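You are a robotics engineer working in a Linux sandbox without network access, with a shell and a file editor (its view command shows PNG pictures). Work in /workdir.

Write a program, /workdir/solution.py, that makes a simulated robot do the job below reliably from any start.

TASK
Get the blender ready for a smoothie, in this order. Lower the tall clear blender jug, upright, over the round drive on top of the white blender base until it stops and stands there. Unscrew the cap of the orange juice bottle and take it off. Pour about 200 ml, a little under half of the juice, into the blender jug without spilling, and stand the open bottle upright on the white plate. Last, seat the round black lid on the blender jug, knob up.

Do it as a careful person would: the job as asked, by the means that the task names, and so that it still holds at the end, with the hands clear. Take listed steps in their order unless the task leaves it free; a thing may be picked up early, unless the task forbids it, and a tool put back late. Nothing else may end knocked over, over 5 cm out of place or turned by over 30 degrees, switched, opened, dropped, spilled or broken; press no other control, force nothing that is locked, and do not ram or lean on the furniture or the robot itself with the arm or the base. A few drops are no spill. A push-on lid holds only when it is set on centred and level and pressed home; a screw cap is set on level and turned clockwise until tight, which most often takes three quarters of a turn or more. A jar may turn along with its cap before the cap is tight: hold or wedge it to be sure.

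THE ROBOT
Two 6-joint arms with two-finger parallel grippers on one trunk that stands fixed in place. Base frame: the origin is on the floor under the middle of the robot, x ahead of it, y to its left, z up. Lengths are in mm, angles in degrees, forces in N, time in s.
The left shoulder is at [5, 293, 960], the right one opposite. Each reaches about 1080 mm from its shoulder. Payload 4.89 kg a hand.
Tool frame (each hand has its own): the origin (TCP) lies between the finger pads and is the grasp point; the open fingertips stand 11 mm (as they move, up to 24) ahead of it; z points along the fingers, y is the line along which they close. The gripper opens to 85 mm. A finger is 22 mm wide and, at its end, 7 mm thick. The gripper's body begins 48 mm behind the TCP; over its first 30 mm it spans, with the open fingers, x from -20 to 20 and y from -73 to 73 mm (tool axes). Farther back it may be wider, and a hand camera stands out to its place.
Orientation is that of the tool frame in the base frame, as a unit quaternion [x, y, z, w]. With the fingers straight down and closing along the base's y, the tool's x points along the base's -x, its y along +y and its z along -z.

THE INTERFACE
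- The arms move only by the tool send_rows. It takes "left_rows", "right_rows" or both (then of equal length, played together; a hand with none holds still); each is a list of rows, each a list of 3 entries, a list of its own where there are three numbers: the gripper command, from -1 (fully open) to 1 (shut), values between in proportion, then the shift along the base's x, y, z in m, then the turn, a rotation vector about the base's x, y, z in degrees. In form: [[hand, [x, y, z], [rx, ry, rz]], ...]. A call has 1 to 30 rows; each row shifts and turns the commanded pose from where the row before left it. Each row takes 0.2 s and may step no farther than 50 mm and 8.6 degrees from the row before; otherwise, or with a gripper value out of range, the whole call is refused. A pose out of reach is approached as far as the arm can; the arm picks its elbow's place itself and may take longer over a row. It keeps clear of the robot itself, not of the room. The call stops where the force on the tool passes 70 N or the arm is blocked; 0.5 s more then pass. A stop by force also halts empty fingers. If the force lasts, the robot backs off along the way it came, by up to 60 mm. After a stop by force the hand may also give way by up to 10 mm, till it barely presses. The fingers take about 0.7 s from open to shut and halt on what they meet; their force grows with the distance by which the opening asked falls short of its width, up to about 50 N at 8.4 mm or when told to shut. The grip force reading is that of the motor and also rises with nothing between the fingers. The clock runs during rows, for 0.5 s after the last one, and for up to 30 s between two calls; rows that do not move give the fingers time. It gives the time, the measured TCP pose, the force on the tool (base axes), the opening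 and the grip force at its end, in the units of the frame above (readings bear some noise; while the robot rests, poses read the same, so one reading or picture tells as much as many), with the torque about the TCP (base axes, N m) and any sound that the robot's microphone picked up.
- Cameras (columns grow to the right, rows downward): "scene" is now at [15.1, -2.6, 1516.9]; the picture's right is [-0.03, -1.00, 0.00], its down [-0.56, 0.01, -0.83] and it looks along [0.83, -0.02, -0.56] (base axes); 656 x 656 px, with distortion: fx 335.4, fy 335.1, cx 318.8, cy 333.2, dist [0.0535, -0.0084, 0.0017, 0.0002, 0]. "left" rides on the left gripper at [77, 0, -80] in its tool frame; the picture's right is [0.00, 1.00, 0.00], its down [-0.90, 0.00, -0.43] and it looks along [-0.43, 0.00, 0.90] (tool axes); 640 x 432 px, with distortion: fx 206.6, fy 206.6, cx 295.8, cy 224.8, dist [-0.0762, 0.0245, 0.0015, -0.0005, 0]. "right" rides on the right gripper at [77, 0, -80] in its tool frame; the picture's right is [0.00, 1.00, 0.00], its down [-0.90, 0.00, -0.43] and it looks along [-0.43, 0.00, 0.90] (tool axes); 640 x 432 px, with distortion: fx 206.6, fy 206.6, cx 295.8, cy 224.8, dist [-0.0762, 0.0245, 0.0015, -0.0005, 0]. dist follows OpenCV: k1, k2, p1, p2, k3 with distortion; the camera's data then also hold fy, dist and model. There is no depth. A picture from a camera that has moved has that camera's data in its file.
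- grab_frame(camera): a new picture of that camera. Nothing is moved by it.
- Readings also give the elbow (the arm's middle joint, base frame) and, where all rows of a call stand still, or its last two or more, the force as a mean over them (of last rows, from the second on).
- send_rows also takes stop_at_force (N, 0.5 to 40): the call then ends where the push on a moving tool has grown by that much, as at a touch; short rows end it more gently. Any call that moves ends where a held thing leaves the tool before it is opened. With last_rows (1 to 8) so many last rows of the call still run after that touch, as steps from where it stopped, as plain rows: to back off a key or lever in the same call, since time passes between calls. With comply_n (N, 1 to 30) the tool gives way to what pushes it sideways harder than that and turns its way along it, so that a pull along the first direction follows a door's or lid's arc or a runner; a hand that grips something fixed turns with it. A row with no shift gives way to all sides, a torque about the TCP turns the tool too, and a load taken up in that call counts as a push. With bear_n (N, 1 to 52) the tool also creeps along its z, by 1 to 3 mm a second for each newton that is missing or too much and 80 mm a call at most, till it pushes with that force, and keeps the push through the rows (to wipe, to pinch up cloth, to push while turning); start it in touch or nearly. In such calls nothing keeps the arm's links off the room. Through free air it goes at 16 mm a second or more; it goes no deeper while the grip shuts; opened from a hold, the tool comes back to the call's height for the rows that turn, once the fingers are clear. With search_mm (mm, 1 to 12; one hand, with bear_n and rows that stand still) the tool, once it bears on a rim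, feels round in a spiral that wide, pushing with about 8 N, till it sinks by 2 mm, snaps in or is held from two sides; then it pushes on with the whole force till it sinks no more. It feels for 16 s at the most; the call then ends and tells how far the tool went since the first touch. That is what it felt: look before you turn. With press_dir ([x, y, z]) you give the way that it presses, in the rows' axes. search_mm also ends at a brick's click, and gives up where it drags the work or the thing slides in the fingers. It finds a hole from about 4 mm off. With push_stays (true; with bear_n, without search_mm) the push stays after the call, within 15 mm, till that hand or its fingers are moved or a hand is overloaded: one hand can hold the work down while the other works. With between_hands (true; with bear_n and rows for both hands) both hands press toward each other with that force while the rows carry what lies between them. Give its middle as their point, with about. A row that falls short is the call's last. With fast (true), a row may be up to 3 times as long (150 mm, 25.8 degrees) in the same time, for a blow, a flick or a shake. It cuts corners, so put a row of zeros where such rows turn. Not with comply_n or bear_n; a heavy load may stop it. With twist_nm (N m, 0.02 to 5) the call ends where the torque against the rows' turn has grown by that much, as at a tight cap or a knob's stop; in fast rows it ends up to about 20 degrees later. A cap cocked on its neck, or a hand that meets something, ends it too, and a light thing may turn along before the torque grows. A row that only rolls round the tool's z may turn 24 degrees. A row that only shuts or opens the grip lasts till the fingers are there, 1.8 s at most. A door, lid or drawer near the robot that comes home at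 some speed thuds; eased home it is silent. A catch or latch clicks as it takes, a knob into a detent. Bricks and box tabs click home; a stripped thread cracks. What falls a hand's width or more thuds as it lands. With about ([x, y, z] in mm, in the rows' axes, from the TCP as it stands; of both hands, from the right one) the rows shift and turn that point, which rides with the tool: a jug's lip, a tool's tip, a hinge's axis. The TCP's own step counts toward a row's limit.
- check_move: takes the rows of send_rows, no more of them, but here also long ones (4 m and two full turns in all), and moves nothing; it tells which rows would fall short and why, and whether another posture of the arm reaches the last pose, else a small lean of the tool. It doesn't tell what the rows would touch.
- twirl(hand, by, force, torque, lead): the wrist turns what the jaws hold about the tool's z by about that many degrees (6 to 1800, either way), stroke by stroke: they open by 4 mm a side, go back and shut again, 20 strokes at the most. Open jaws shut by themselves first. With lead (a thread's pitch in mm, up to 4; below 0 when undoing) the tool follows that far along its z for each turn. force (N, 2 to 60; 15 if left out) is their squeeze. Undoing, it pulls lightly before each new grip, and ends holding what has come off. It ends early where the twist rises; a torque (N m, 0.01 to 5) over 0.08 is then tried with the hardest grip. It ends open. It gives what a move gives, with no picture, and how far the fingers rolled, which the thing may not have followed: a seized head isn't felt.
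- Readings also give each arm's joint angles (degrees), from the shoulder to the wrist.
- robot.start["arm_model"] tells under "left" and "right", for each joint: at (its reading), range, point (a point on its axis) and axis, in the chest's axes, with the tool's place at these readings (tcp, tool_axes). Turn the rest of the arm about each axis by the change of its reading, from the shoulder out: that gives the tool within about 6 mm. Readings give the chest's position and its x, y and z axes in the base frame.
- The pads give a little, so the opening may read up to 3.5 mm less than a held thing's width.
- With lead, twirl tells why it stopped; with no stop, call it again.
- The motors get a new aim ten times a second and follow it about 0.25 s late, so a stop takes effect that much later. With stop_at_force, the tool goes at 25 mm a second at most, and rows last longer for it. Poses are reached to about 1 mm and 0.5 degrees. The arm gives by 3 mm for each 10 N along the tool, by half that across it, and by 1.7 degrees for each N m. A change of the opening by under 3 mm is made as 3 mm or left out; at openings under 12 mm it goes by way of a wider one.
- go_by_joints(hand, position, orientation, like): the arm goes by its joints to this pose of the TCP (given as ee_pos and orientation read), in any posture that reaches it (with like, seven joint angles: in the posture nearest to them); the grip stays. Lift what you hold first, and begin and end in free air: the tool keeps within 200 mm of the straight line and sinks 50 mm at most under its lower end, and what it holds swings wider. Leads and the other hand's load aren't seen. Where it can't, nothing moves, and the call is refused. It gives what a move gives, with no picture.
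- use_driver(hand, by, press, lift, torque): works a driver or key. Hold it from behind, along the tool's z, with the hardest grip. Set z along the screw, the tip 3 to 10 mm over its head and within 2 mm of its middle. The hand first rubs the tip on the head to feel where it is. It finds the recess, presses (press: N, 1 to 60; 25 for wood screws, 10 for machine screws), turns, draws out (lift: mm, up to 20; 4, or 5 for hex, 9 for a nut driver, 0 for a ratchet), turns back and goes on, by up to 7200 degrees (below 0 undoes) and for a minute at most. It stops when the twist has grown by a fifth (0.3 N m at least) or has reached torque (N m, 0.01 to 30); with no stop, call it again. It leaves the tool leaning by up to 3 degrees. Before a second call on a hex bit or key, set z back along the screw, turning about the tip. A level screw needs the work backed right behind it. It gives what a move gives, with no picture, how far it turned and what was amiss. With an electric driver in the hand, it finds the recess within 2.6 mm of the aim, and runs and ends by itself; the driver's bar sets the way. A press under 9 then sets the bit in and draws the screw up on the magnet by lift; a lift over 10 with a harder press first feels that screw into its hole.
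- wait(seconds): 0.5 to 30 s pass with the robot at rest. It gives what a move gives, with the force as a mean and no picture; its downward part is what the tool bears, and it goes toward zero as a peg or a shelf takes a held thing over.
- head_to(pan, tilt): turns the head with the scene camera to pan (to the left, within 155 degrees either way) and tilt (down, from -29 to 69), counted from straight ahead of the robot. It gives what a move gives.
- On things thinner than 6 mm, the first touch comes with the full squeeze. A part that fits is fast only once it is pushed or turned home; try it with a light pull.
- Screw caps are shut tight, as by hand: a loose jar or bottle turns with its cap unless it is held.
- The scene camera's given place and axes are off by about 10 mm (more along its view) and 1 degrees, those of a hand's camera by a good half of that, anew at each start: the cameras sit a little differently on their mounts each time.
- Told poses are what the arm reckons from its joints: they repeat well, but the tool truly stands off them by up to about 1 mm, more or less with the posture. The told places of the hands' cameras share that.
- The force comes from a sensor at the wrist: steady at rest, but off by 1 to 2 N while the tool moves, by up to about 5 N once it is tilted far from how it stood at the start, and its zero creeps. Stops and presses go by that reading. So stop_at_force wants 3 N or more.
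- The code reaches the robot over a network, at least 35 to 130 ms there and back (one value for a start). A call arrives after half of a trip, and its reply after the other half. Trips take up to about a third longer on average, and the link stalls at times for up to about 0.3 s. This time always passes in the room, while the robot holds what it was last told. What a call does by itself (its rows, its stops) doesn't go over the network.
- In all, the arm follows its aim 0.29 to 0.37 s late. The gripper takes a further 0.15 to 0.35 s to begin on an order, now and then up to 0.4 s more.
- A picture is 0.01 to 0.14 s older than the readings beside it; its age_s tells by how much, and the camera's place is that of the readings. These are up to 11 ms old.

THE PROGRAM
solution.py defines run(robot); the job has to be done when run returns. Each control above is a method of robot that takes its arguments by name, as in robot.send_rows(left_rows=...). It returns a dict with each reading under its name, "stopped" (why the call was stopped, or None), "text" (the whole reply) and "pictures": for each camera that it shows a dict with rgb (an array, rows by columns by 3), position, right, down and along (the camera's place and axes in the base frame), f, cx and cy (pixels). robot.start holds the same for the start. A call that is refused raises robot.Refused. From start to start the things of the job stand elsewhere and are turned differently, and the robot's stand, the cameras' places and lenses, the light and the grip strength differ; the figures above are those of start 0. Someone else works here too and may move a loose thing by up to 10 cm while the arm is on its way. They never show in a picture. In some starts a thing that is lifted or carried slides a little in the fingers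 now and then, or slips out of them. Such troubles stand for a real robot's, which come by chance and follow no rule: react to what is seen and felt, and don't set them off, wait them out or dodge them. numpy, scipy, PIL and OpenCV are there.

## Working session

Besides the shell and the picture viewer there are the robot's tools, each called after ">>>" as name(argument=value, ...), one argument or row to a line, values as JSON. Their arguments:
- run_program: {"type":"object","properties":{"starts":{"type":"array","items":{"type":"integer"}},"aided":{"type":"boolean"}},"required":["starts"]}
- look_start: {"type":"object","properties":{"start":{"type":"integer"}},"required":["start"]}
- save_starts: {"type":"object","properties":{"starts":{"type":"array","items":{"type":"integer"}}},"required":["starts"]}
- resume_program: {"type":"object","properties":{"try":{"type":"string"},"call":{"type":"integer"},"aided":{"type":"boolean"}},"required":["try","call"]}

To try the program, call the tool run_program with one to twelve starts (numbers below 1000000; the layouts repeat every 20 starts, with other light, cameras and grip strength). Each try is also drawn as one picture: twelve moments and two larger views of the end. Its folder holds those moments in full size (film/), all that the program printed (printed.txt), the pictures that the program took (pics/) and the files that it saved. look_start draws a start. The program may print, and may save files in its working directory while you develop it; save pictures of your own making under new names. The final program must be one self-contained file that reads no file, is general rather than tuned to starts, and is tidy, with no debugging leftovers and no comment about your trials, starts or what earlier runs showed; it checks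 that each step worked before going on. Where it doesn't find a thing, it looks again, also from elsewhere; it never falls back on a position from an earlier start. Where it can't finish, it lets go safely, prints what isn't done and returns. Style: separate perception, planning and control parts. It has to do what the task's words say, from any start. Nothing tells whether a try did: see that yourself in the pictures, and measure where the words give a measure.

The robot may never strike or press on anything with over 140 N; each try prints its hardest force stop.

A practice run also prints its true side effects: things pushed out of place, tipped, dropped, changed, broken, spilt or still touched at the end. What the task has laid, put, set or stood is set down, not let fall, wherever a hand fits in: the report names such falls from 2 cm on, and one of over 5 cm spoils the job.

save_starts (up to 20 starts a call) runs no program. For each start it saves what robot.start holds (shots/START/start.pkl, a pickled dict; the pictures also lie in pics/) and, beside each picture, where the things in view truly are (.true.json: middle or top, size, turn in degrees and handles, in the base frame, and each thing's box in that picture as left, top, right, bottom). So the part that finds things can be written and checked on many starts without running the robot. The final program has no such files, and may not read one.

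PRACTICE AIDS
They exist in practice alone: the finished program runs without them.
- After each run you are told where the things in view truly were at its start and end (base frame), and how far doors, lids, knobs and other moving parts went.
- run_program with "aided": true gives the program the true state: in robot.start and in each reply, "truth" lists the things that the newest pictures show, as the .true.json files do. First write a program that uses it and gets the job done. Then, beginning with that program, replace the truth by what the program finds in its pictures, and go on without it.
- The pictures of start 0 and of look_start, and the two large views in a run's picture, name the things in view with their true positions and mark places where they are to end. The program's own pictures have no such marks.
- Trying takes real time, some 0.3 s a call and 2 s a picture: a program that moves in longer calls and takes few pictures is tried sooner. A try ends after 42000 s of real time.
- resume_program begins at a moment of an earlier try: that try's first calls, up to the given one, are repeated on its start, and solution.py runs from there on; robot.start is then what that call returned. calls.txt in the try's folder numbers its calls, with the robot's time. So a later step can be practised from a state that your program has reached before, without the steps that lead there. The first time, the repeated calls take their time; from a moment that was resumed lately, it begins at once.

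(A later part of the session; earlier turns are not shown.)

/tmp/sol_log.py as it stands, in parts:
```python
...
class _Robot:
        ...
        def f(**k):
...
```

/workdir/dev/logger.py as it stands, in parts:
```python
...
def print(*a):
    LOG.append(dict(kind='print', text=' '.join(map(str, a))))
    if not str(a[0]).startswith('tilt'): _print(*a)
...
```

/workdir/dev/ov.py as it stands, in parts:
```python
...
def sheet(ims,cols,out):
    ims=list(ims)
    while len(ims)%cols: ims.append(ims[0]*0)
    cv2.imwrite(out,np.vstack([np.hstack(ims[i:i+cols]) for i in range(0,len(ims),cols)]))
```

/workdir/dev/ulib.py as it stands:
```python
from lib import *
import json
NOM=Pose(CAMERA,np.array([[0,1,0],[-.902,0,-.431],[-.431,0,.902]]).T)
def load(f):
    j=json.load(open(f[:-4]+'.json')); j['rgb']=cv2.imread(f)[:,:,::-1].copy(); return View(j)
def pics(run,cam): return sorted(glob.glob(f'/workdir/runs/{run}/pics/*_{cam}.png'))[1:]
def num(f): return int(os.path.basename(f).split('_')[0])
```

>>> run_program(
  starts=[754,775,796,817,838,859,880,902,923,945,967,988],
  aided=false,
)

```text
start 754: the program ran to its end; ended at 417 s after 227 calls; force stops 0; side effects: none; picture: runs/033_start754/film.png
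truly, at the start (base frame, mm): blender jug middle [561.0, 127.0, 1033.0], turned -72.0 degrees; blender middle [770.0, -20.0, 1005.0], turned -90.0 degrees; orange juice bottle middle [588.0, -80.0, 1029.0], turned -123.0 degrees; side plate middle [577.0, -319.0, 940.0], turned 4.0 degrees; blender lid middle [557.0, 401.0, 949.0], turned -136.0 degrees; lid middle [588.0, -80.0, 1123.0], turned -123.0 degrees
truly, at the end (base frame, mm): blender jug middle [791.0, -34.0, 1183.0], turned -36.0 degrees; blender middle [770.0, -20.0, 1005.0], turned -90.0 degrees; orange juice bottle middle [581.0, -320.0, 1035.0], turned -146.0 degrees; side plate middle [577.0, -319.0, 940.0], turned 4.0 degrees; blender lid middle [772.0, -19.0, 1292.0], turned 174.0 degrees; sandwich press switch middle [669.0, 260.0, 958.0], turned to -7.0 degrees (shut -7.0, open 7.0); cereal beaker middle [560.0, 570.0, 985.0], turned 90.0 degrees; bread bin lid middle [785.0, -370.0, 1046.0], turned to -0.0 degrees (shut 0.0, open 78.0); sandwich press plate middle [783.0, 370.0, 1023.0], turned to -0.0 degrees (shut 0.0, open 100.0)
truly, parts that move: blender drive turns from 0 (shut) to 180 (open) degrees: 0 at the start, 0 to 0 on the way, -0 at the end; bread bin lid turns from 0 (shut) to 78 (open) degrees: -0 at the start, -0 to -0 on the way, -0 at the end; blender speed dial turns from 0 (shut) to 120 (open) degrees: 0 at the start, 0 to 0 on the way, 0 at the end; sandwich press switch turns from -7 (shut) to 7 (open) degrees: -7 at the start, -7 to -7 on the way, -7 at the end; sandwich press plate turns from 0 (shut) to 100 (open) degrees: -0 at the start, -0 to -0 on the way, -0 at the end; air fryer timer dial turns from 0 (shut) to 270 (open) degrees: 0 at the start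, 0 to 0 on the way, 0 at the end; air fryer basket slides from 0 (shut) to 195 (open) mm: 0 at the start, 0 to 0 on the way, 0 at the end
The jug holds about 192 ml of juice.
The blender is ready.

start 775: the program ran to its end; ended at 417 s after 224 calls; force stops 0; side effects: none; picture: runs/033_start775/film.png
truly, at the start (base frame, mm): blender jug middle [582.0, 181.0, 1033.0], turned 85.0 degrees; blender middle [770.0, -20.0, 1005.0], turned -90.0 degrees; orange juice bottle middle [572.0, -138.0, 1029.0], turned -19.0 degrees; side plate middle [589.0, -410.0, 940.0], turned 87.0 degrees; blender lid middle [538.0, 437.0, 949.0], turned -90.0 degrees; lid middle [572.0, -138.0, 1123.0], turned -19.0 degrees
truly, at the end (base frame, mm): blender jug middle [786.0, -2.0, 1183.0], turned 50.0 degrees; blender middle [770.0, -20.0, 1005.0], turned -90.0 degrees; orange juice bottle middle [590.0, -410.0, 1035.0], turned -55.0 degrees; side plate middle [589.0, -410.0, 940.0], turned 87.0 degrees; blender lid middle [771.0, -21.0, 1292.0], turned -155.0 degrees; sandwich press switch middle [669.0, 260.0, 958.0], turned to -7.0 degrees (shut -7.0, open 7.0); cereal beaker middle [560.0, 570.0, 985.0], turned 90.0 degrees; bread bin lid middle [785.0, -370.0, 1046.0], turned to -0.0 degrees (shut 0.0, open 78.0); sandwich press plate middle [783.0, 370.0, 1023.0], turned to -0.0 degrees (shut 0.0, open 100.0)
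truly, parts that move: sandwich press plate turns from 0 (shut) to 100 (open) degrees: -0 at the start, -0 to -0 on the way, -0 at the end; blender drive turns from 0 (shut) to 180 (open) degrees: 0 at the start, 0 to 0 on the way, -0 at the end; bread bin lid turns from 0 (shut) to 78 (open) degrees: -0 at the start, -0 to -0 on the way, -0 at the end; blender speed dial turns from 0 (shut) to 120 (open) degrees: 0 at the start, 0 to 0 on the way, 0 at the end; sandwich press switch turns from -7 (shut) to 7 (open) degrees: -7 at the start, -7 to -7 on the way, -7 at the end; air fryer timer dial turns from 0 (shut) to 270 (open) degrees: 0 at the start, 0 to 0 on the way, 0 at the end; air fryer basket slides from 0 (shut) to 195 (open) mm: 0 at the start, 0 to 0 on the way, 0 at the end; air fryer temperature dial turns from 0 (shut) to 270 (open) degrees: 0 at the start, 0 to 0 on the way, 0 at the end
The jug holds about 208 ml of juice.
The blender is ready.

start 796: the program ran to its end; ended at 404 s after 225 calls; force stops 0; side effects: none; picture: runs/033_start796/film.png
truly, at the start (base frame, mm): blender jug middle [509.0, 76.0, 1033.0], turned 4.0 degrees; blender middle [875.0, 96.0, 1005.0], turned 160.0 degrees; orange juice bottle middle [496.0, -147.0, 1029.0], turned -126.0 degrees; side plate middle [512.0, -327.0, 940.0], turned -99.0 degrees; blender lid middle [495.0, 328.0, 949.0], turned 106.0 degrees; lid middle [496.0, -147.0, 1123.0], turned -126.0 degrees
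truly, at the end (base frame, mm): blender jug middle [900.0, 88.0, 1183.0], turned -16.0 degrees; blender middle [875.0, 96.0, 1005.0], turned 160.0 degrees; orange juice bottle middle [513.0, -328.0, 1035.0], turned -154.0 degrees; side plate middle [512.0, -327.0, 940.0], turned -99.0 degrees; blender lid middle [874.0, 95.0, 1292.0], turned 74.0 degrees; sandwich press switch middle [619.0, 260.0, 958.0], turned to -7.0 degrees (shut -7.0, open 7.0); cereal beaker middle [510.0, 570.0, 985.0], turned 90.0 degrees; bread bin lid middle [735.0, -370.0, 1046.0], turned to -0.0 degrees (shut 0.0, open 78.0); sandwich press plate middle [733.0, 370.0, 1023.0], turned to -0.0 degrees (shut 0.0, open 100.0)
truly, parts that move: sandwich press switch turns from -7 (shut) to 7 (open) degrees: -7 at the start, -7 to -7 on the way, -7 at the end; bread bin lid turns from 0 (shut) to 78 (open) degrees: -0 at the start, -0 to -0 on the way, -0 at the end; sandwich press plate turns from 0 (shut) to 100 (open) degrees: -0 at the start, -0 to -0 on the way, -0 at the end; blender drive turns from 0 (shut) to 180 (open) degrees: -0 at the start, -0 to -0 on the way, -0 at the end; blender speed dial turns from 0 (shut) to 120 (open) degrees: 0 at the start, 0 to 0 on the way, 0 at the end; air fryer timer dial turns from 0 (shut) to 270 (open) degrees: 0 at the start, 0 to 0 on the way, 0 at the end
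The jug holds about 194 ml of juice.
The blender is ready.

start 817: the program ran to its end; ended at 438 s after 237 calls; force stops 0; side effects: none; picture: runs/033_start817/film.png
truly, at the start (base frame, mm): blender jug middle [570.0, 81.0, 1033.0], turned 69.0 degrees; blender middle [825.0, 94.0, 1005.0], turned -86.0 degrees; orange juice bottle middle [505.0, -131.0, 1029.0], turned 169.0 degrees; side plate middle [567.0, -323.0, 940.0], turned 84.0 degrees; blender lid middle [535.0, 346.0, 949.0], turned -16.0 degrees; lid middle [505.0, -131.0, 1123.0], turned 169.0 degrees
truly, at the end (base frame, mm): blender jug middle [842.0, 111.0, 1183.0], turned 48.0 degrees; blender middle [825.0, 94.0, 1005.0], turned -86.0 degrees; orange juice bottle middle [571.0, -324.0, 1035.0], turned 145.0 degrees; side plate middle [567.0, -323.0, 940.0], turned 84.0 degrees; blender lid middle [825.0, 93.0, 1292.0], turned -81.0 degrees; sandwich press switch middle [669.0, 260.0, 958.0], turned to -7.0 degrees (shut -7.0, open 7.0); cereal beaker middle [560.0, 570.0, 985.0], turned 90.0 degrees; bread bin lid middle [785.0, -370.0, 1046.0], turned to -0.0 degrees (shut 0.0, open 78.0); sandwich press plate middle [783.0, 370.0, 1023.0], turned to -0.0 degrees (shut 0.0, open 100.0)
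truly, parts that move: sandwich press switch turns from -7 (shut) to 7 (open) degrees: -7 at the start, -7 to -7 on the way, -7 at the end; sandwich press plate turns from 0 (shut) to 100 (open) degrees: -0 at the start, -0 to -0 on the way, -0 at the end; bread bin lid turns from 0 (shut) to 78 (open) degrees: -0 at the start, -0 to -0 on the way, -0 at the end; blender speed dial turns from 0 (shut) to 120 (open) degrees: 0 at the start, 0 to 0 on the way, 0 at the end; blender drive turns from 0 (shut) to 180 (open) degrees: 0 at the start, 0 to 0 on the way, -0 at the end; air fryer timer dial turns from 0 (shut) to 270 (open) degrees: 0 at the start, 0 to 0 on the way, 0 at the end
The jug holds about 198 ml of juice.
The blender is ready.

start 838: the program ran to its end; ended at 435 s after 229 calls; force stops 0; side effects: none; picture: runs/033_start838/film.png
truly, at the start (base frame, mm): blender jug middle [503.0, 91.0, 1033.0], turned 47.0 degrees; blender middle [720.0, -20.0, 1005.0], turned -90.0 degrees; orange juice bottle middle [506.0, -124.0, 1029.0], turned 115.0 degrees; side plate middle [522.0, -372.0, 940.0], turned 96.0 degrees; blender lid middle [507.0, 362.0, 949.0], turned 171.0 degrees; lid middle [506.0, -124.0, 1123.0], turned 115.0 degrees; blender speed dial middle [627.0, -20.0, 1015.0], turned to 0.0 degrees (shut 0.0, open 120.0)
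truly, at the end (base frame, mm): blender jug middle [744.0, -11.0, 1183.0], turned 25.0 degrees; blender middle [720.0, -20.0, 1005.0], turned -90.0 degrees; orange juice bottle middle [525.0, -373.0, 1035.0], turned 75.0 degrees; side plate middle [522.0, -372.0, 940.0], turned 96.0 degrees; blender lid middle [722.0, -21.0, 1292.0], turned 137.0 degrees; sandwich press switch middle [619.0, 260.0, 958.0], turned to -7.0 degrees (shut -7.0, open 7.0); cereal beaker middle [510.0, 570.0, 985.0], turned 90.0 degrees; bread bin lid middle [735.0, -370.0, 1046.0], turned to -0.0 degrees (shut 0.0, open 78.0); sandwich press plate middle [733.0, 370.0, 1023.0], turned to -0.0 degrees (shut 0.0, open 100.0)
truly, parts that move: blender speed dial turns from 0 (shut) to 120 (open) degrees: 0 at the start, 0 to 0 on the way, 0 at the end; sandwich press switch turns from -7 (shut) to 7 (open) degrees: -7 at the start, -7 to -7 on the way, -7 at the end; sandwich press plate turns from 0 (shut) to 100 (open) degrees: -0 at the start, -0 to -0 on the way, -0 at the end; blender drive turns from 0 (shut) to 180 (open) degrees: 0 at the start, 0 to 0 on the way, 0 at the end; bread bin lid turns from 0 (shut) to 78 (open) degrees: -0 at the start, -0 to -0 on the way, -0 at the end; air fryer timer dial turns from 0 (shut) to 270 (open) degrees: 0 at the start, 0 to 0 on the way, 0 at the end; air fryer basket slides from 0 (shut) to 195 (open) mm: 0 at the start, 0 to 0 on the way, 0 at the end
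The jug holds about 196 ml of juice.
The blender is ready.

start 859: the program ran to its end; ended at 441 s after 227 calls; force stops 0; side effects: none; picture: runs/033_start859/film.png
truly, at the start (base frame, mm): blender jug middle [591.0, 124.0, 1033.0], turned 95.0 degrees; blender middle [814.0, -71.0, 1005.0], turned -99.0 degrees; orange juice bottle middle [612.0, -63.0, 1029.0], turned -73.0 degrees; side plate middle [639.0, -347.0, 940.0], turned -10.0 degrees; blender lid middle [610.0, 366.0, 949.0], turned -95.0 degrees; lid middle [612.0, -63.0, 1123.0], turned -73.0 degrees; blender speed dial middle [722.0, -57.0, 1015.0], turned to 0.0 degrees (shut 0.0, open 120.0); bread bin lid middle [835.0, -370.0, 1046.0], turned to -0.0 degrees (shut 0.0, open 78.0); blender drive middle [814.0, -71.0, 1076.0], turned to 0.0 degrees (shut 0.0, open 180.0)
truly, at the end (base frame, mm): blender jug middle [832.0, -57.0, 1183.0], turned 44.0 degrees; blender middle [814.0, -71.0, 1005.0], turned -99.0 degrees; orange juice bottle middle [640.0, -347.0, 1035.0], turned -90.0 degrees; side plate middle [639.0, -347.0, 940.0], turned -10.0 degrees; blender lid middle [813.0, -74.0, 1292.0], turned -145.0 degrees; blender speed dial middle [722.0, -57.0, 1015.0], turned to 0.0 degrees (shut 0.0, open 120.0); sandwich press switch middle [719.0, 260.0, 958.0], turned to -7.0 degrees (shut -7.0, open 7.0); cereal beaker middle [610.0, 570.0, 985.0], turned 90.0 degrees; bread bin lid middle [835.0, -370.0, 1046.0], turned to -0.0 degrees (shut 0.0, open 78.0); sandwich press plate middle [833.0, 370.0, 1023.0], turned to -0.0 degrees (shut 0.0, open 100.0)
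truly, parts that move: blender speed dial turns from 0 (shut) to 120 (open) degrees: 0 at the start, 0 to 0 on the way, 0 at the end; bread bin lid turns from 0 (shut) to 78 (open) degrees: -0 at the start, -0 to -0 on the way, -0 at the end; blender drive turns from 0 (shut) to 180 (open) degrees: 0 at the start, 0 to 0 on the way, -0 at the end; sandwich press switch turns from -7 (shut) to 7 (open) degrees: -7 at the start, -7 to -7 on the way, -7 at the end; sandwich press plate turns from 0 (shut) to 100 (open) degrees: -0 at the start, -0 to -0 on the way, -0 at the end; air fryer timer dial turns from 0 (shut) to 270 (open) degrees: 0 at the start, 0 to 0 on the way, 0 at the end; air fryer basket slides from 0 (shut) to 195 (open) mm: 0 at the start, 0 to 0 on the way, 0 at the end
The jug holds about 194 ml of juice.
The blender is ready.

start 880: the program ran to its end; ended at 415 s after 228 calls; force stops 0; side effects: none; picture: runs/033_start880/film.png
truly, at the start (base frame, mm): blender jug middle [523.0, 62.0, 1033.0], turned 92.0 degrees; blender middle [853.0, 101.0, 1005.0], turned -81.0 degrees; orange juice bottle middle [509.0, -180.0, 1029.0], turned -76.0 degrees; side plate middle [582.0, -455.0, 940.0], turned 169.0 degrees; blender lid middle [544.0, 395.0, 949.0], turned 156.0 degrees; lid middle [509.0, -180.0, 1123.0], turned -76.0 degrees
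truly, at the end (base frame, mm): blender jug middle [862.0, 123.0, 1183.0], turned 73.0 degrees; blender middle [853.0, 101.0, 1005.0], turned -81.0 degrees; orange juice bottle middle [585.0, -457.0, 1035.0], turned -105.0 degrees; side plate middle [582.0, -455.0, 940.0], turned 169.0 degrees; blender lid middle [855.0, 98.0, 1292.0], turned 106.0 degrees; sandwich press switch middle [669.0, 260.0, 958.0], turned to -7.0 degrees (shut -7.0, open 7.0); cereal beaker middle [560.0, 570.0, 985.0], turned 90.0 degrees; bread bin lid middle [785.0, -370.0, 1046.0], turned to -0.0 degrees (shut 0.0, open 78.0); sandwich press plate middle [783.0, 370.0, 1023.0], turned to -0.0 degrees (shut 0.0, open 100.0)
truly, parts that move: sandwich press switch turns from -7 (shut) to 7 (open) degrees: -7 at the start, -7 to -7 on the way, -7 at the end; bread bin lid turns from 0 (shut) to 78 (open) degrees: -0 at the start, -0 to -0 on the way, -0 at the end; blender speed dial turns from 0 (shut) to 120 (open) degrees: 0 at the start, 0 to 0 on the way, 0 at the end; blender drive turns from 0 (shut) to 180 (open) degrees: 0 at the start, 0 to 0 on the way, -0 at the end; sandwich press plate turns from 0 (shut) to 100 (open) degrees: -0 at the start, -0 to -0 on the way, -0 at the end; air fryer timer dial turns from 0 (shut) to 270 (open) degrees: 0 at the start, 0 to 0 on the way, 0 at the end; air fryer basket slides from 0 (shut) to 195 (open) mm: 0 at the start, 0 to 0 on the way, 0 at the end
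The jug holds about 192 ml of juice.
The blender is ready.

start 902: the program ran to its end; ended at 408 s after 228 calls; force stops 0; side effects: none; picture: runs/033_start902/film.png
truly, at the start (base frame, mm): blender jug middle [596.0, 136.0, 1033.0], turned -2.0 degrees; blender middle [815.0, -14.0, 1005.0], turned -74.0 degrees; orange juice bottle middle [595.0, -5.0, 1029.0], turned -85.0 degrees; side plate middle [648.0, -330.0, 940.0], turned 2.0 degrees; blender lid middle [589.0, 369.0, 949.0], turned -18.0 degrees; lid middle [595.0, -5.0, 1123.0], turned -85.0 degrees
truly, at the end (base frame, mm): blender jug middle [840.0, -19.0, 1183.0], turned -13.0 degrees; blender middle [815.0, -14.0, 1005.0], turned -74.0 degrees; orange juice bottle middle [649.0, -331.0, 1035.0], turned -111.0 degrees; side plate middle [648.0, -330.0, 940.0], turned 2.0 degrees; blender lid middle [816.0, -13.0, 1292.0], turned -83.0 degrees; sandwich press switch middle [719.0, 260.0, 958.0], turned to -7.0 degrees (shut -7.0, open 7.0); cereal beaker middle [610.0, 570.0, 985.0], turned 90.0 degrees; blender speed dial middle [726.0, -40.0, 1015.0], turned to 0.0 degrees (shut 0.0, open 120.0); lid middle [640.0, 164.0, 938.0], turned 138.0 degrees; bread bin lid middle [835.0, -370.0, 1046.0], turned to -0.0 degrees (shut 0.0, open 78.0); sandwich press plate middle [833.0, 370.0, 1023.0], turned to -0.0 degrees (shut 0.0, open 100.0)
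truly, parts that move: sandwich press plate turns from 0 (shut) to 100 (open) degrees: -0 at the start, -0 to -0 on the way, -0 at the end; blender drive turns from 0 (shut) to 180 (open) degrees: 0 at the start, 0 to 0 on the way, -0 at the end; blender speed dial turns from 0 (shut) to 120 (open) degrees: 0 at the start, 0 to 0 on the way, 0 at the end; bread bin lid turns from 0 (shut) to 78 (open) degrees: -0 at the start, -0 to -0 on the way, -0 at the end; sandwich press switch turns from -7 (shut) to 7 (open) degrees: -7 at the start, -7 to -7 on the way, -7 at the end; bakeware cupboard left door turns from 0 (shut) to 100 (open) degrees: 0 at the start, 0 to 0 on the way, 0 at the end; air fryer timer dial turns from 0 (shut) to 270 (open) degrees: 0 at the start, 0 to 0 on the way, 0 at the end; air fryer basket slides from 0 (shut) to 195 (open) mm: 0 at the start, 0 to 0 on the way, 0 at the end
The jug holds about 192 ml of juice.
The blender is ready.

start 923: the program ran to its end; ended at 413 s after 229 calls; force stops 0; side effects: none; picture: runs/033_start923/film.png
truly, at the start (base frame, mm): blender jug middle [609.0, 146.0, 1033.0], turned -114.0 degrees; blender middle [820.0, -20.0, 1005.0], turned -90.0 degrees; orange juice bottle middle [612.0, -45.0, 1029.0], turned 109.0 degrees; side plate middle [615.0, -368.0, 940.0], turned -82.0 degrees; blender lid middle [597.0, 391.0, 949.0], turned 65.0 degrees; lid middle [612.0, -45.0, 1123.0], turned 109.0 degrees
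truly, at the end (base frame, mm): blender jug middle [798.0, -12.0, 1183.0], turned 160.0 degrees; blender middle [820.0, -20.0, 1005.0], turned -90.0 degrees; orange juice bottle middle [619.0, -368.0, 1035.0], turned 84.0 degrees; side plate middle [615.0, -368.0, 940.0], turned -82.0 degrees; blender lid middle [822.0, -22.0, 1292.0], turned -15.0 degrees; sandwich press switch middle [719.0, 260.0, 958.0], turned to -7.0 degrees (shut -7.0, open 7.0); lid middle [603.0, 163.0, 938.0], turned -26.0 degrees; cereal beaker middle [610.0, 570.0, 985.0], turned 90.0 degrees; bread bin lid middle [835.0, -370.0, 1046.0], turned to -0.0 degrees (shut 0.0, open 78.0); sandwich press plate middle [833.0, 370.0, 1023.0], turned to -0.0 degrees (shut 0.0, open 100.0)
truly, parts that move: sandwich press plate turns from 0 (shut) to 100 (open) degrees: -0 at the start, -0 to -0 on the way, -0 at the end; blender drive turns from 0 (shut) to 180 (open) degrees: 0 at the start, 0 to 0 on the way, -0 at the end; bread bin lid turns from 0 (shut) to 78 (open) degrees: -0 at the start, -0 to -0 on the way, -0 at the end; blender speed dial turns from 0 (shut) to 120 (open) degrees: 0 at the start, 0 to 0 on the way, 0 at the end; sandwich press switch turns from -7 (shut) to 7 (open) degrees: -7 at the start, -7 to -7 on the way, -7 at the end; bakeware cupboard left door turns from 0 (shut) to 100 (open) degrees: 0 at the start, 0 to 0 on the way, 0 at the end; air fryer timer dial turns from 0 (shut) to 270 (open) degrees: 0 at the start, 0 to 0 on the way, 0 at the end; air fryer basket slides from 0 (shut) to 195 (open) mm: 0 at the start, 0 to 0 on the way, 0 at the end
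The jug holds about 196 ml of juice.
The blender is ready.

start 945: the program ran to its end; ended at 427 s after 229 calls; force stops 0; side effects: none; picture: runs/033_start945/film.png
truly, at the start (base frame, mm): blender jug middle [561.0, 215.0, 1033.0], turned 174.0 degrees; blender middle [734.0, -52.0, 1005.0], turned -93.0 degrees; orange juice bottle middle [524.0, -12.0, 1029.0], turned -167.0 degrees; side plate middle [563.0, -368.0, 940.0], turned -73.0 degrees; blender lid middle [567.0, 414.0, 949.0], turned 174.0 degrees; lid middle [524.0, -12.0, 1123.0], turned -167.0 degrees; blender speed dial middle [641.0, -47.0, 1015.0], turned to 0.0 degrees (shut 0.0, open 120.0)
truly, at the end (base frame, mm): blender jug middle [717.0, -36.0, 1183.0], turned 137.0 degrees; blender middle [734.0, -52.0, 1005.0], turned -93.0 degrees; orange juice bottle middle [565.0, -368.0, 1035.0], turned 154.0 degrees; side plate middle [563.0, -368.0, 940.0], turned -73.0 degrees; blender lid middle [734.0, -53.0, 1292.0], turned 135.0 degrees; lid middle [553.0, 206.0, 938.0], turned 58.0 degrees; blender speed dial middle [641.0, -47.0, 1015.0], turned to 0.0 degrees (shut 0.0, open 120.0); sandwich press switch middle [669.0, 260.0, 958.0], turned to -7.0 degrees (shut -7.0, open 7.0); cereal beaker middle [560.0, 570.0, 985.0], turned 90.0 degrees; bread bin lid middle [785.0, -370.0, 1046.0], turned to -0.0 degrees (shut 0.0, open 78.0); sandwich press plate middle [783.0, 370.0, 1023.0], turned to -0.0 degrees (shut 0.0, open 100.0)
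truly, parts that move: blender speed dial turns from 0 (shut) to 120 (open) degrees: 0 at the start, 0 to 0 on the way, 0 at the end; sandwich press switch turns from -7 (shut) to 7 (open) degrees: -7 at the start, -7 to -7 on the way, -7 at the end; blender drive turns from 0 (shut) to 180 (open) degrees: 0 at the start, 0 to 0 on the way, 0 at the end; bread bin lid turns from 0 (shut) to 78 (open) degrees: -0 at the start, -0 to -0 on the way, -0 at the end; sandwich press plate turns from 0 (shut) to 100 (open) degrees: -0 at the start, -0 to -0 on the way, -0 at the end; bakeware cupboard left door turns from 0 (shut) to 100 (open) degrees: 0 at the start, 0 to 0 on the way, 0 at the end; air fryer timer dial turns from 0 (shut) to 270 (open) degrees: 0 at the start, 0 to 0 on the way, 0 at the end; air fryer basket slides from 0 (shut) to 195 (open) mm: 0 at the start, 0 to 0 on the way, 0 at the end
The jug holds about 192 ml of juice.
The blender is ready.

start 967: the program ran to its end; ended at 451 s after 238 calls; force stops 0; side effects: none; picture: runs/033_start967/film.png
truly, at the start (base frame, mm): blender jug middle [494.0, 87.0, 1033.0], turned -80.0 degrees; blender middle [826.0, 50.0, 1005.0], turned -79.0 degrees; orange juice bottle middle [456.0, -249.0, 1029.0], turned 95.0 degrees; side plate middle [534.0, -479.0, 940.0], turned 15.0 degrees; blender lid middle [516.0, 347.0, 949.0], turned -74.0 degrees; lid middle [456.0, -249.0, 1123.0], turned 95.0 degrees
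truly, at the end (base frame, mm): blender jug middle [846.0, 34.0, 1183.0], turned -37.0 degrees; blender middle [826.0, 50.0, 1005.0], turned -79.0 degrees; orange juice bottle middle [533.0, -480.0, 1035.0], turned 64.0 degrees; side plate middle [534.0, -479.0, 940.0], turned 15.0 degrees; blender lid middle [827.0, 49.0, 1292.0], turned -109.0 degrees; cereal beaker middle [510.0, 520.0, 985.0], turned 90.0 degrees; air fryer timer dial middle [568.0, 675.0, 1160.0], turned to 0.0 degrees (shut 0.0, open 270.0); sandwich press switch middle [619.0, 210.0, 958.0], turned to -7.0 degrees (shut -7.0, open 7.0); sandwich press plate middle [733.0, 320.0, 1023.0], turned to -0.0 degrees (shut 0.0, open 100.0)
truly, parts that move: air fryer timer dial turns from 0 (shut) to 270 (open) degrees: 0 at the start, 0 to 0 on the way, 0 at the end; sandwich press switch turns from -7 (shut) to 7 (open) degrees: -7 at the start, -7 to -7 on the way, -7 at the end; sandwich press plate turns from 0 (shut) to 100 (open) degrees: -0 at the start, -0 to -0 on the way, -0 at the end; bread bin lid turns from 0 (shut) to 78 (open) degrees: -0 at the start, -0 to -0 on the way, -0 at the end; blender speed dial turns from 0 (shut) to 120 (open) degrees: 0 at the start, 0 to 0 on the way, 0 at the end; blender drive turns from 0 (shut) to 180 (open) degrees: 0 at the start, 0 to 0 on the way, -0 at the end; air fryer basket slides from 0 (shut) to 195 (open) mm: 0 at the start, 0 to 0 on the way, 0 at the end
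The jug holds about 194 ml of juice.
The blender is ready.

start 988: the program ran to its end; ended at 421 s after 228 calls; force stops 0; side effects: none; picture: runs/033_start988/film.png
truly, at the start (base frame, mm): blender jug middle [530.0, 95.0, 1033.0], turned 90.0 degrees; blender middle [720.0, -70.0, 1005.0], turned -90.0 degrees; orange juice bottle middle [511.0, -107.0, 1029.0], turned 176.0 degrees; side plate middle [501.0, -475.0, 940.0], turned 98.0 degrees; blender lid middle [505.0, 364.0, 949.0], turned -136.0 degrees; lid middle [511.0, -107.0, 1123.0], turned 176.0 degrees
truly, at the end (base frame, mm): blender jug middle [735.0, -52.0, 1183.0], turned 54.0 degrees; blender middle [720.0, -70.0, 1005.0], turned -90.0 degrees; orange juice bottle middle [504.0, -476.0, 1035.0], turned 125.0 degrees; side plate middle [501.0, -475.0, 940.0], turned 98.0 degrees; blender lid middle [720.0, -72.0, 1292.0], turned 159.0 degrees; air fryer timer dial middle [568.0, 675.0, 1160.0], turned to 0.0 degrees (shut 0.0, open 270.0); cereal beaker middle [510.0, 520.0, 985.0], turned 90.0 degrees; blender speed dial middle [627.0, -70.0, 1015.0], turned to 0.0 degrees (shut 0.0, open 120.0); sandwich press switch middle [619.0, 210.0, 958.0], turned to -7.0 degrees (shut -7.0, open 7.0); sandwich press plate middle [733.0, 320.0, 1023.0], turned to -0.0 degrees (shut 0.0, open 100.0)
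truly, parts that move: air fryer timer dial turns from 0 (shut) to 270 (open) degrees: 0 at the start, 0 to 0 on the way, 0 at the end; sandwich press plate turns from 0 (shut) to 100 (open) degrees: -0 at the start, -0 to -0 on the way, -0 at the end; blender drive turns from 0 (shut) to 180 (open) degrees: 0 at the start, 0 to 0 on the way, -0 at the end; blender speed dial turns from 0 (shut) to 120 (open) degrees: 0 at the start, 0 to 0 on the way, 0 at the end; bread bin lid turns from 0 (shut) to 78 (open) degrees: -0 at the start, -0 to -0 on the way, -0 at the end; sandwich press switch turns from -7 (shut) to 7 (open) degrees: -7 at the start, -7 to -7 on the way, -7 at the end; bakeware cupboard left door turns from 0 (shut) to 100 (open) degrees: 0 at the start, 0 to 0 on the way, 0 at the end; air fryer basket slides from 0 (shut) to 195 (open) mm: 0 at the start, 0 to 0 on the way, 0 at the end
The jug holds about 196 ml of juice.
The blender is ready.
```

```bash
cd /workdir; cat dev/t_check.py; python3 dev/t_check.py 033; ls runs/033_start754 runs/033_start754/film; ls runs/033_start754/pics | tail -20
python3 - <<'E'
import numpy as np
rows={754:((791,-34),-36,(770,-20),(581,-320),(577,-319),(772,-19)),
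775:((786,-2),50,(770,-20),(590,-410),(589,-410),(771,-21)),
796:((900,88),-16,(875,96),(513,-328),(512,-327),(874,95)),
817:((842,111),48,(825,94),(571,-324),(567,-323),(825,93)),
838:((744,-11),25,(720,-20),(525,-373),(522,-372),(722,-21)),
859:((832,-57),44,(814,-71),(640,-347),(639,-347),(813,-74)),
880:((862,123),73,(853,101),(585,-457),(582,-455),(855,98)),
902:((840,-19),-13,(815,-14),(649,-331),(648,-330),(816,-13)),
923:((798,-12),160,(820,-20),(619,-368),(615,-368),(822,-22)),
945:((717,-36),137,(734,-52),(565,-368),(563,-368),(734,-53)),
967:((846,34),-37,(826,50),(533,-480),(534,-479),(827,49)),
988:((735,-52),54,(720,-70),(504,-476),(501,-475),(720,-72))}
for k,(j,a,b,bo,p,l) in rows.items():
    ax=np.array(j)-24*np.array([np.cos(np.radians(a)),np.sin(np.radians(a))])
    print(k,'jug-base %.1f'%np.linalg.norm(ax-b),'lid-jug %.1f'%np.linalg.norm(ax-l),'bottle-plate %.1f'%np.linalg.norm(np.array(bo)-p))
E
```

```text
from ulib import *
ims=[]
for d in sorted(glob.glob(f'/workdir/runs/{sys.argv[1]}_*')):
    run=os.path.basename(d)
    if 'ready' not in open(d+'/printed.txt').read(): continue
    F=pics(run,'left'); pos=[np.array(json.load(open(f[:-4]+'.json'))['position']) for f in F]
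    same=[i for i in range(3,len(F)) if np.linalg.norm(pos[i]-pos[i-3])<1]
    f=F[same[-1]]
    a=cv2.imread(f)[::-1,::-1][110:400,150:530]; b=cv2.imread(F[-1])[::-1,::-1][80:370,150:530]
    ims+= [label(cv2.resize(a,(300,228)),run[9:]),cv2.resize((255*(b/255.)**.6).astype(np.uint8),(300,228))]
sheet(ims,4)
runs/033_start754:
calls.txt
film
film.png
pics
printed.txt
solution.py

runs/033_start754/film:
00_0s.png
01_21s.png
02_39s.png
03_63s.png
04_89s.png
05_109s.png
06_143s.png
07_187s.png
08_238s.png
09_298s.png
10_352s.png
11_417s.png
219_right.json
219_right.png
224_left.json
224_left.png
227_left.json
227_left.png
230_left.json
230_left.png
234_left.json
234_left.png
238_left.json
238_left.png
246_left.json
246_left.png
250_left.json
250_left.png
258_left.json
258_left.png
262_left.json
262_left.png
754 jug-base 1.6 lid-jug 1.0 bottle-plate 4.1
775 jug-base 0.7 lid-jug 0.7 bottle-plate 1.0
796 jug-base 2.4 lid-jug 3.0 bottle-plate 1.4
817 jug-base 1.3 lid-jug 1.0 bottle-plate 4.1
838 jug-base 2.5 lid-jug 0.3 bottle-plate 3.2
859 jug-base 2.8 lid-jug 1.8 bottle-plate 1.0
880 jug-base 2.2 lid-jug 2.0 bottle-plate 3.6
902 jug-base 1.7 lid-jug 0.9 bottle-plate 1.4
923 jug-base 0.6 lid-jug 2.3 bottle-plate 4.0
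945 jug-base 0.7 lid-jug 0.8 bottle-plate 2.0
967 jug-base 1.8 lid-jug 0.6 bottle-plate 1.4
988 jug-base 1.7 lid-jug 1.1 bottle-plate 3.2
```

View /workdir/view/m.png

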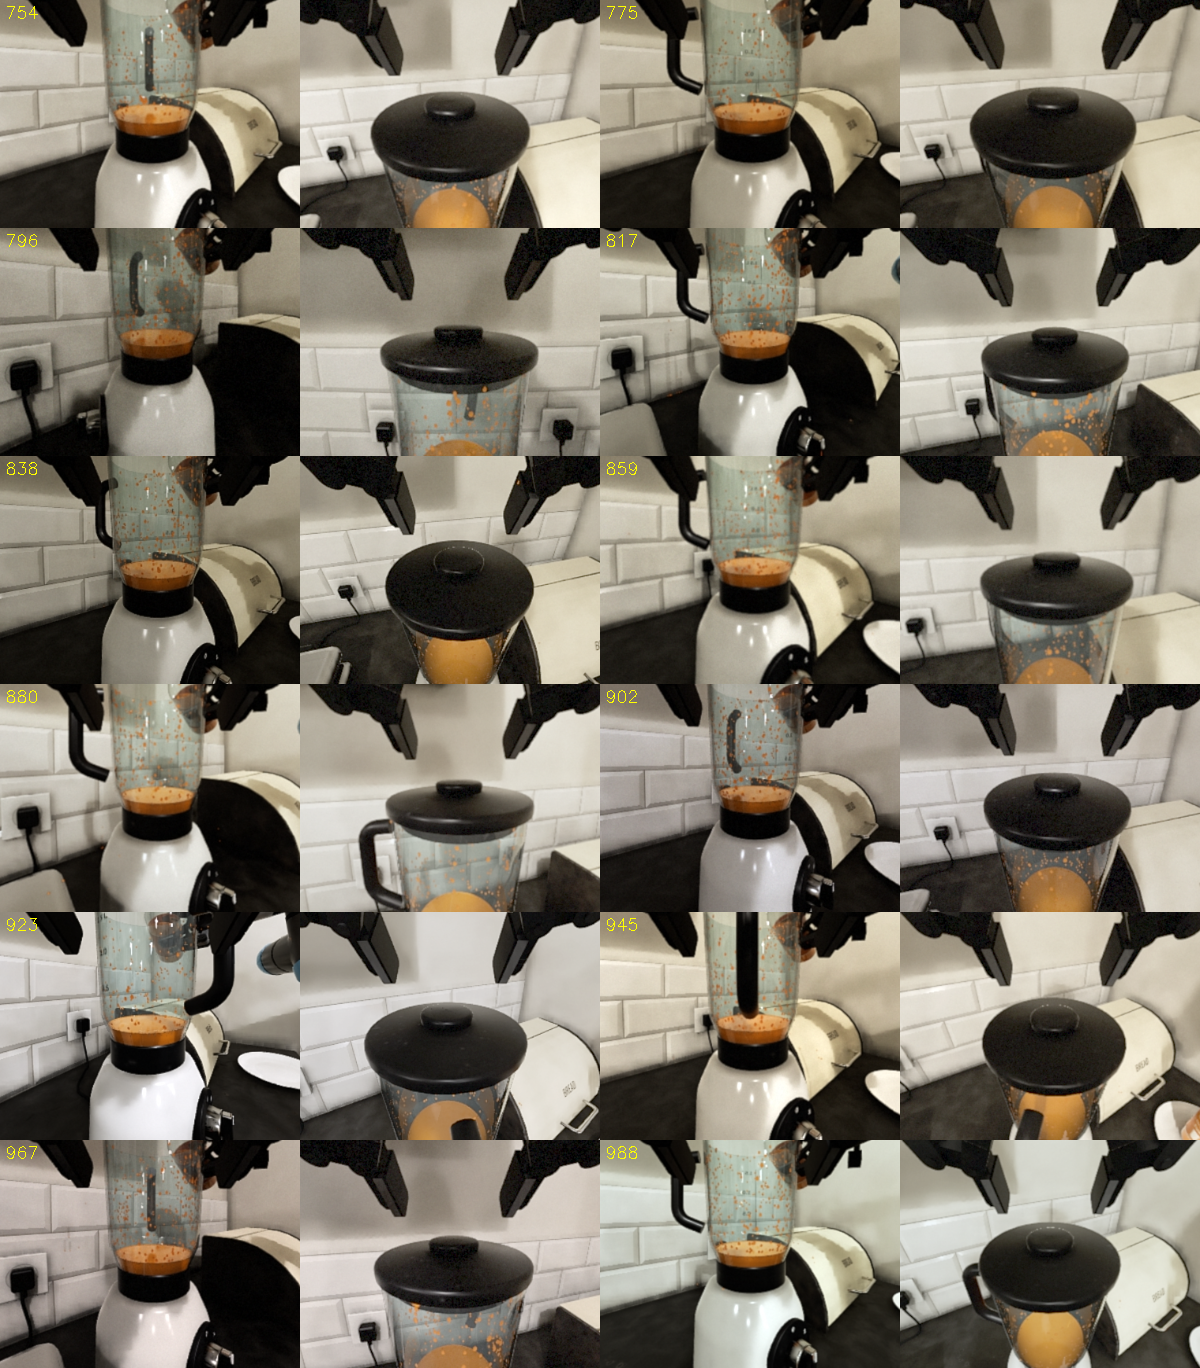

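View /workdir/runs/033_start817/film.png

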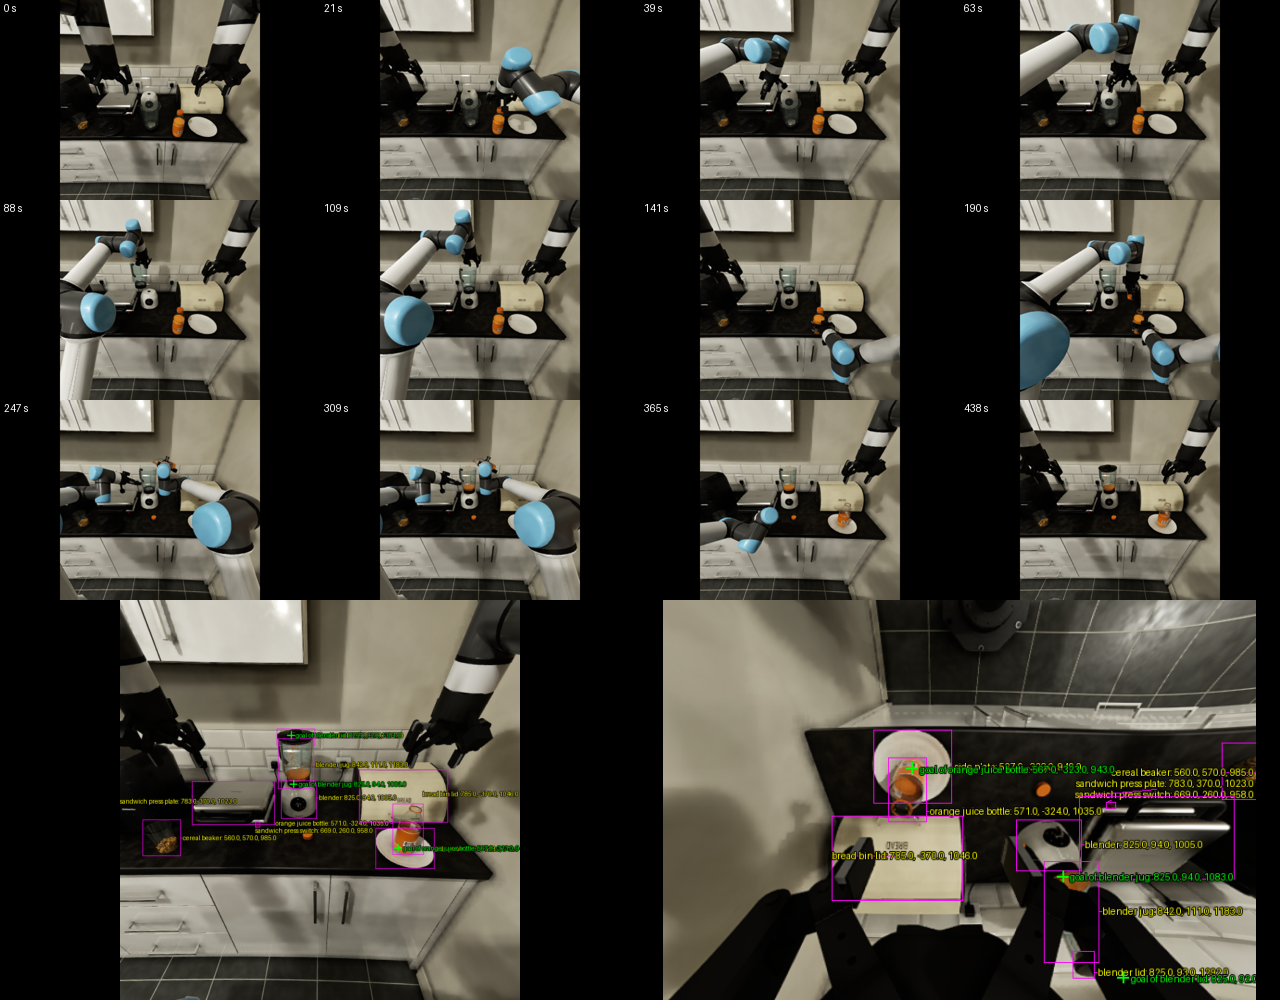

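```bash
cd /workdir; head -c 900 runs/033_start817/calls.txt; echo; for d in runs/032_* runs/033_*; do echo "$d $(grep -ciE 'thud|left the tool|leaves|slip' $d/calls.txt) | $(cat $d/printed.txt | tr '\n' ' ' | cut -c1-220)"; done
python3 - <<'E'
import re,difflib
def names(s):
    out=[]
    for l in open(f'/workdir/runs/033_start{s}/calls.txt'):
        out.append(l.strip()[:90])
    return out
def key(l): 
    m=re.findall(r'[a-z_]{4,}',l); return ' '.join(m[:2])
a=names(754)
for s in (817,967):
    b=names(s)
    sm=difflib.SequenceMatcher(None,[key(x) for x in a],[key(x) for x in b],autojunk=False)
    for op,i1,i2,j1,j2 in sm.get_opcodes():
        if op!='equal' and j2-j1>2: print(s,op,j1,j2,b[j1],'...',b[j2-1])
E
cd dev; python3 - <<'E'
import sys; sys.argv=['x']
from ulib import *
run='033_start880'
F=pics(run,'left'); pos=[np.array(json.load(open(f[:-4]+'.json'))['position']) for f in F]
same=[i for i in range(3,len(F)) if np.linalg.norm(pos[i]-pos[i-3])<1]
ims=[cv2.imread(F[same[-1]])[::-1,::-1], cv2.resize(cv2.imread(sorted(glob.glob(f'/workdir/runs/{run}/film/*'))[-1])[200:470,130:530],(640,432))]
sheet([np.ascontiguousarray(i) for i in ims],2)
E
```

```text
1 1.1 s head_to
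2 2.2 s wait
3 2.3 s grab_frame
4 4.6 s send_rows
5 6.9 s send_rows
6 8.0 s wait
7 8.1 s grab_frame
8 11.0 s send_rows
9 12.1 s wait
10 12.2 s grab_frame
11 13.3 s send_rows
12 14.4 s wait
13 14.6 s grab_frame
14 17.1 s send_rows
15 18.2 s wait
16 18.3 s grab_frame
17 20.7 s send_rows
18 21.9 s wait
19 21.9 s grab_frame
20 24.8 s send_rows
21 25.9 s wait
22 26.0 s grab_frame
23 28.6 s send_rows
24 30.8 s send_rows
25 31.9 s wait
26 32.0 s grab_frame
27 35.6 s send_rows
28 36.7 s wait
29 36.8 s grab_frame
30 38.9 s send_rows
31 40.0 s wait
32 40.1 s grab_frame
33 43.5 s send_rows
34 44.6 s wait
35 44.7 s grab_frame
36 47.2 s send_rows
37 48.3 s wait
38 48.5 s grab_frame
39 51.0 s send_rows
40 53.2 s send_rows
41 54.3 s wait
42 54.4 s grab_frame
43 57.0 s send_rows
44 58.1 s wait
45 58.2 s grab_frame
46 61.6 s send_rows
47 62.7 s wait
48 62.8 s grab_frame
49 65.3 s send_row
runs/032_start501 0 | The jug holds about 192 ml of juice. Trying again: the lid slipped out of the left hand. The blender is ready. 
runs/032_start522 0 | Trying again: the jug slipped out of the left hand. Trying again: the jug is not to be found. Trying again: the jug is not to be found. Trying again: the jug is not to be found. Trying again: the jug is not to be found. 
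runs/032_start543 0 | The jug holds about 192 ml of juice. The blender is ready. 
runs/032_start564 0 | The jug holds about 201 ml of juice. The blender is ready. 
runs/032_start585 0 | The jug holds about 208 ml of juice. The blender is ready. 
runs/032_start606 0 | The jug holds about 194 ml of juice. The blender is ready. 
runs/032_start627 0 | The jug holds about 198 ml of juice. The blender is ready. 
runs/032_start648 0 | Trying again: the jug is not where it was. The jug holds about 203 ml of juice. Trying again: the lid slipped out of the left hand. The blender is ready. 
runs/032_start669 0 | The jug holds about 203 ml of juice. The blender is ready. 
runs/032_start691 0 | The jug holds about 201 ml of juice. The blender is ready. 
runs/032_start712 0 | The jug holds about 198 ml of juice. The blender is ready. 
runs/032_start733 0 | The jug holds about 198 ml of juice. The blender is ready. 
runs/033_start754 0 | The jug holds about 192 ml of juice. The blender is ready. 
runs/033_start775 0 | The jug holds about 208 ml of juice. The blender is ready. 
runs/033_start796 0 | The jug holds about 194 ml of juice. The blender is ready. 
runs/033_start817 0 | The jug holds about 198 ml of juice. The blender is ready. 
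runs/033_start838 0 | The jug holds about 196 ml of juice. The blender is ready. 
runs/033_start859 0 | The jug holds about 194 ml of juice. The blender is ready. 
runs/033_start880 0 | The jug holds about 192 ml of juice. The blender is ready. 
runs/033_start902 0 | The jug holds about 192 ml of juice. The blender is ready. 
runs/033_start923 0 | The jug holds about 196 ml of juice. The blender is ready. 
runs/033_start945 0 | The jug holds about 192 ml of juice. The blender is ready. 
runs/033_start967 0 | The jug holds about 194 ml of juice. The blender is ready. 
runs/033_start988 0 | The jug holds about 196 ml of juice. The blender is ready. 
817 insert 132 140 133 239.0 s send_rows ... 140 248.4 s grab_frame
967 insert 103 111 104 157.3 s send_rows ... 111 171.6 s send_rows
```

View /workdir/view/m.png

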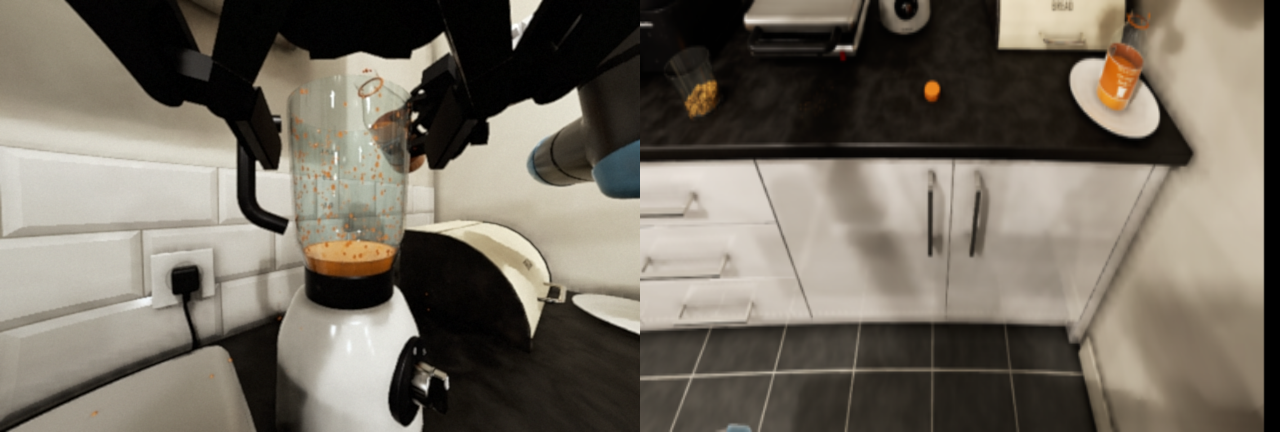

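```bash
cd /workdir; md5sum solution.py runs/032_start501/solution.py runs/033_start988/solution.py; python3 -m py_compile solution.py && echo compiles; grep -nE '\bopen\(|pickle|truth|imwrite|\.save\(|np\.load|TODO|debug' solution.py; cat runs/032_start522/printed.txt | tail -3
```

```text
798b8a420b5c1b24f818667c2fa99c70  solution.py
798b8a420b5c1b24f818667c2fa99c70  runs/032_start501/solution.py
798b8a420b5c1b24f818667c2fa99c70  runs/033_start988/solution.py
compiles
Trying again: the jug is not to be found.
Trying again: the jug is not to be found.
Giving up: the jug is not to be found. Not done: stand the jug on the blender base; take the cap off the bottle; pour 200 ml of juice into the jug; stand the bottle on the plate; seat the lid on the jug.
```

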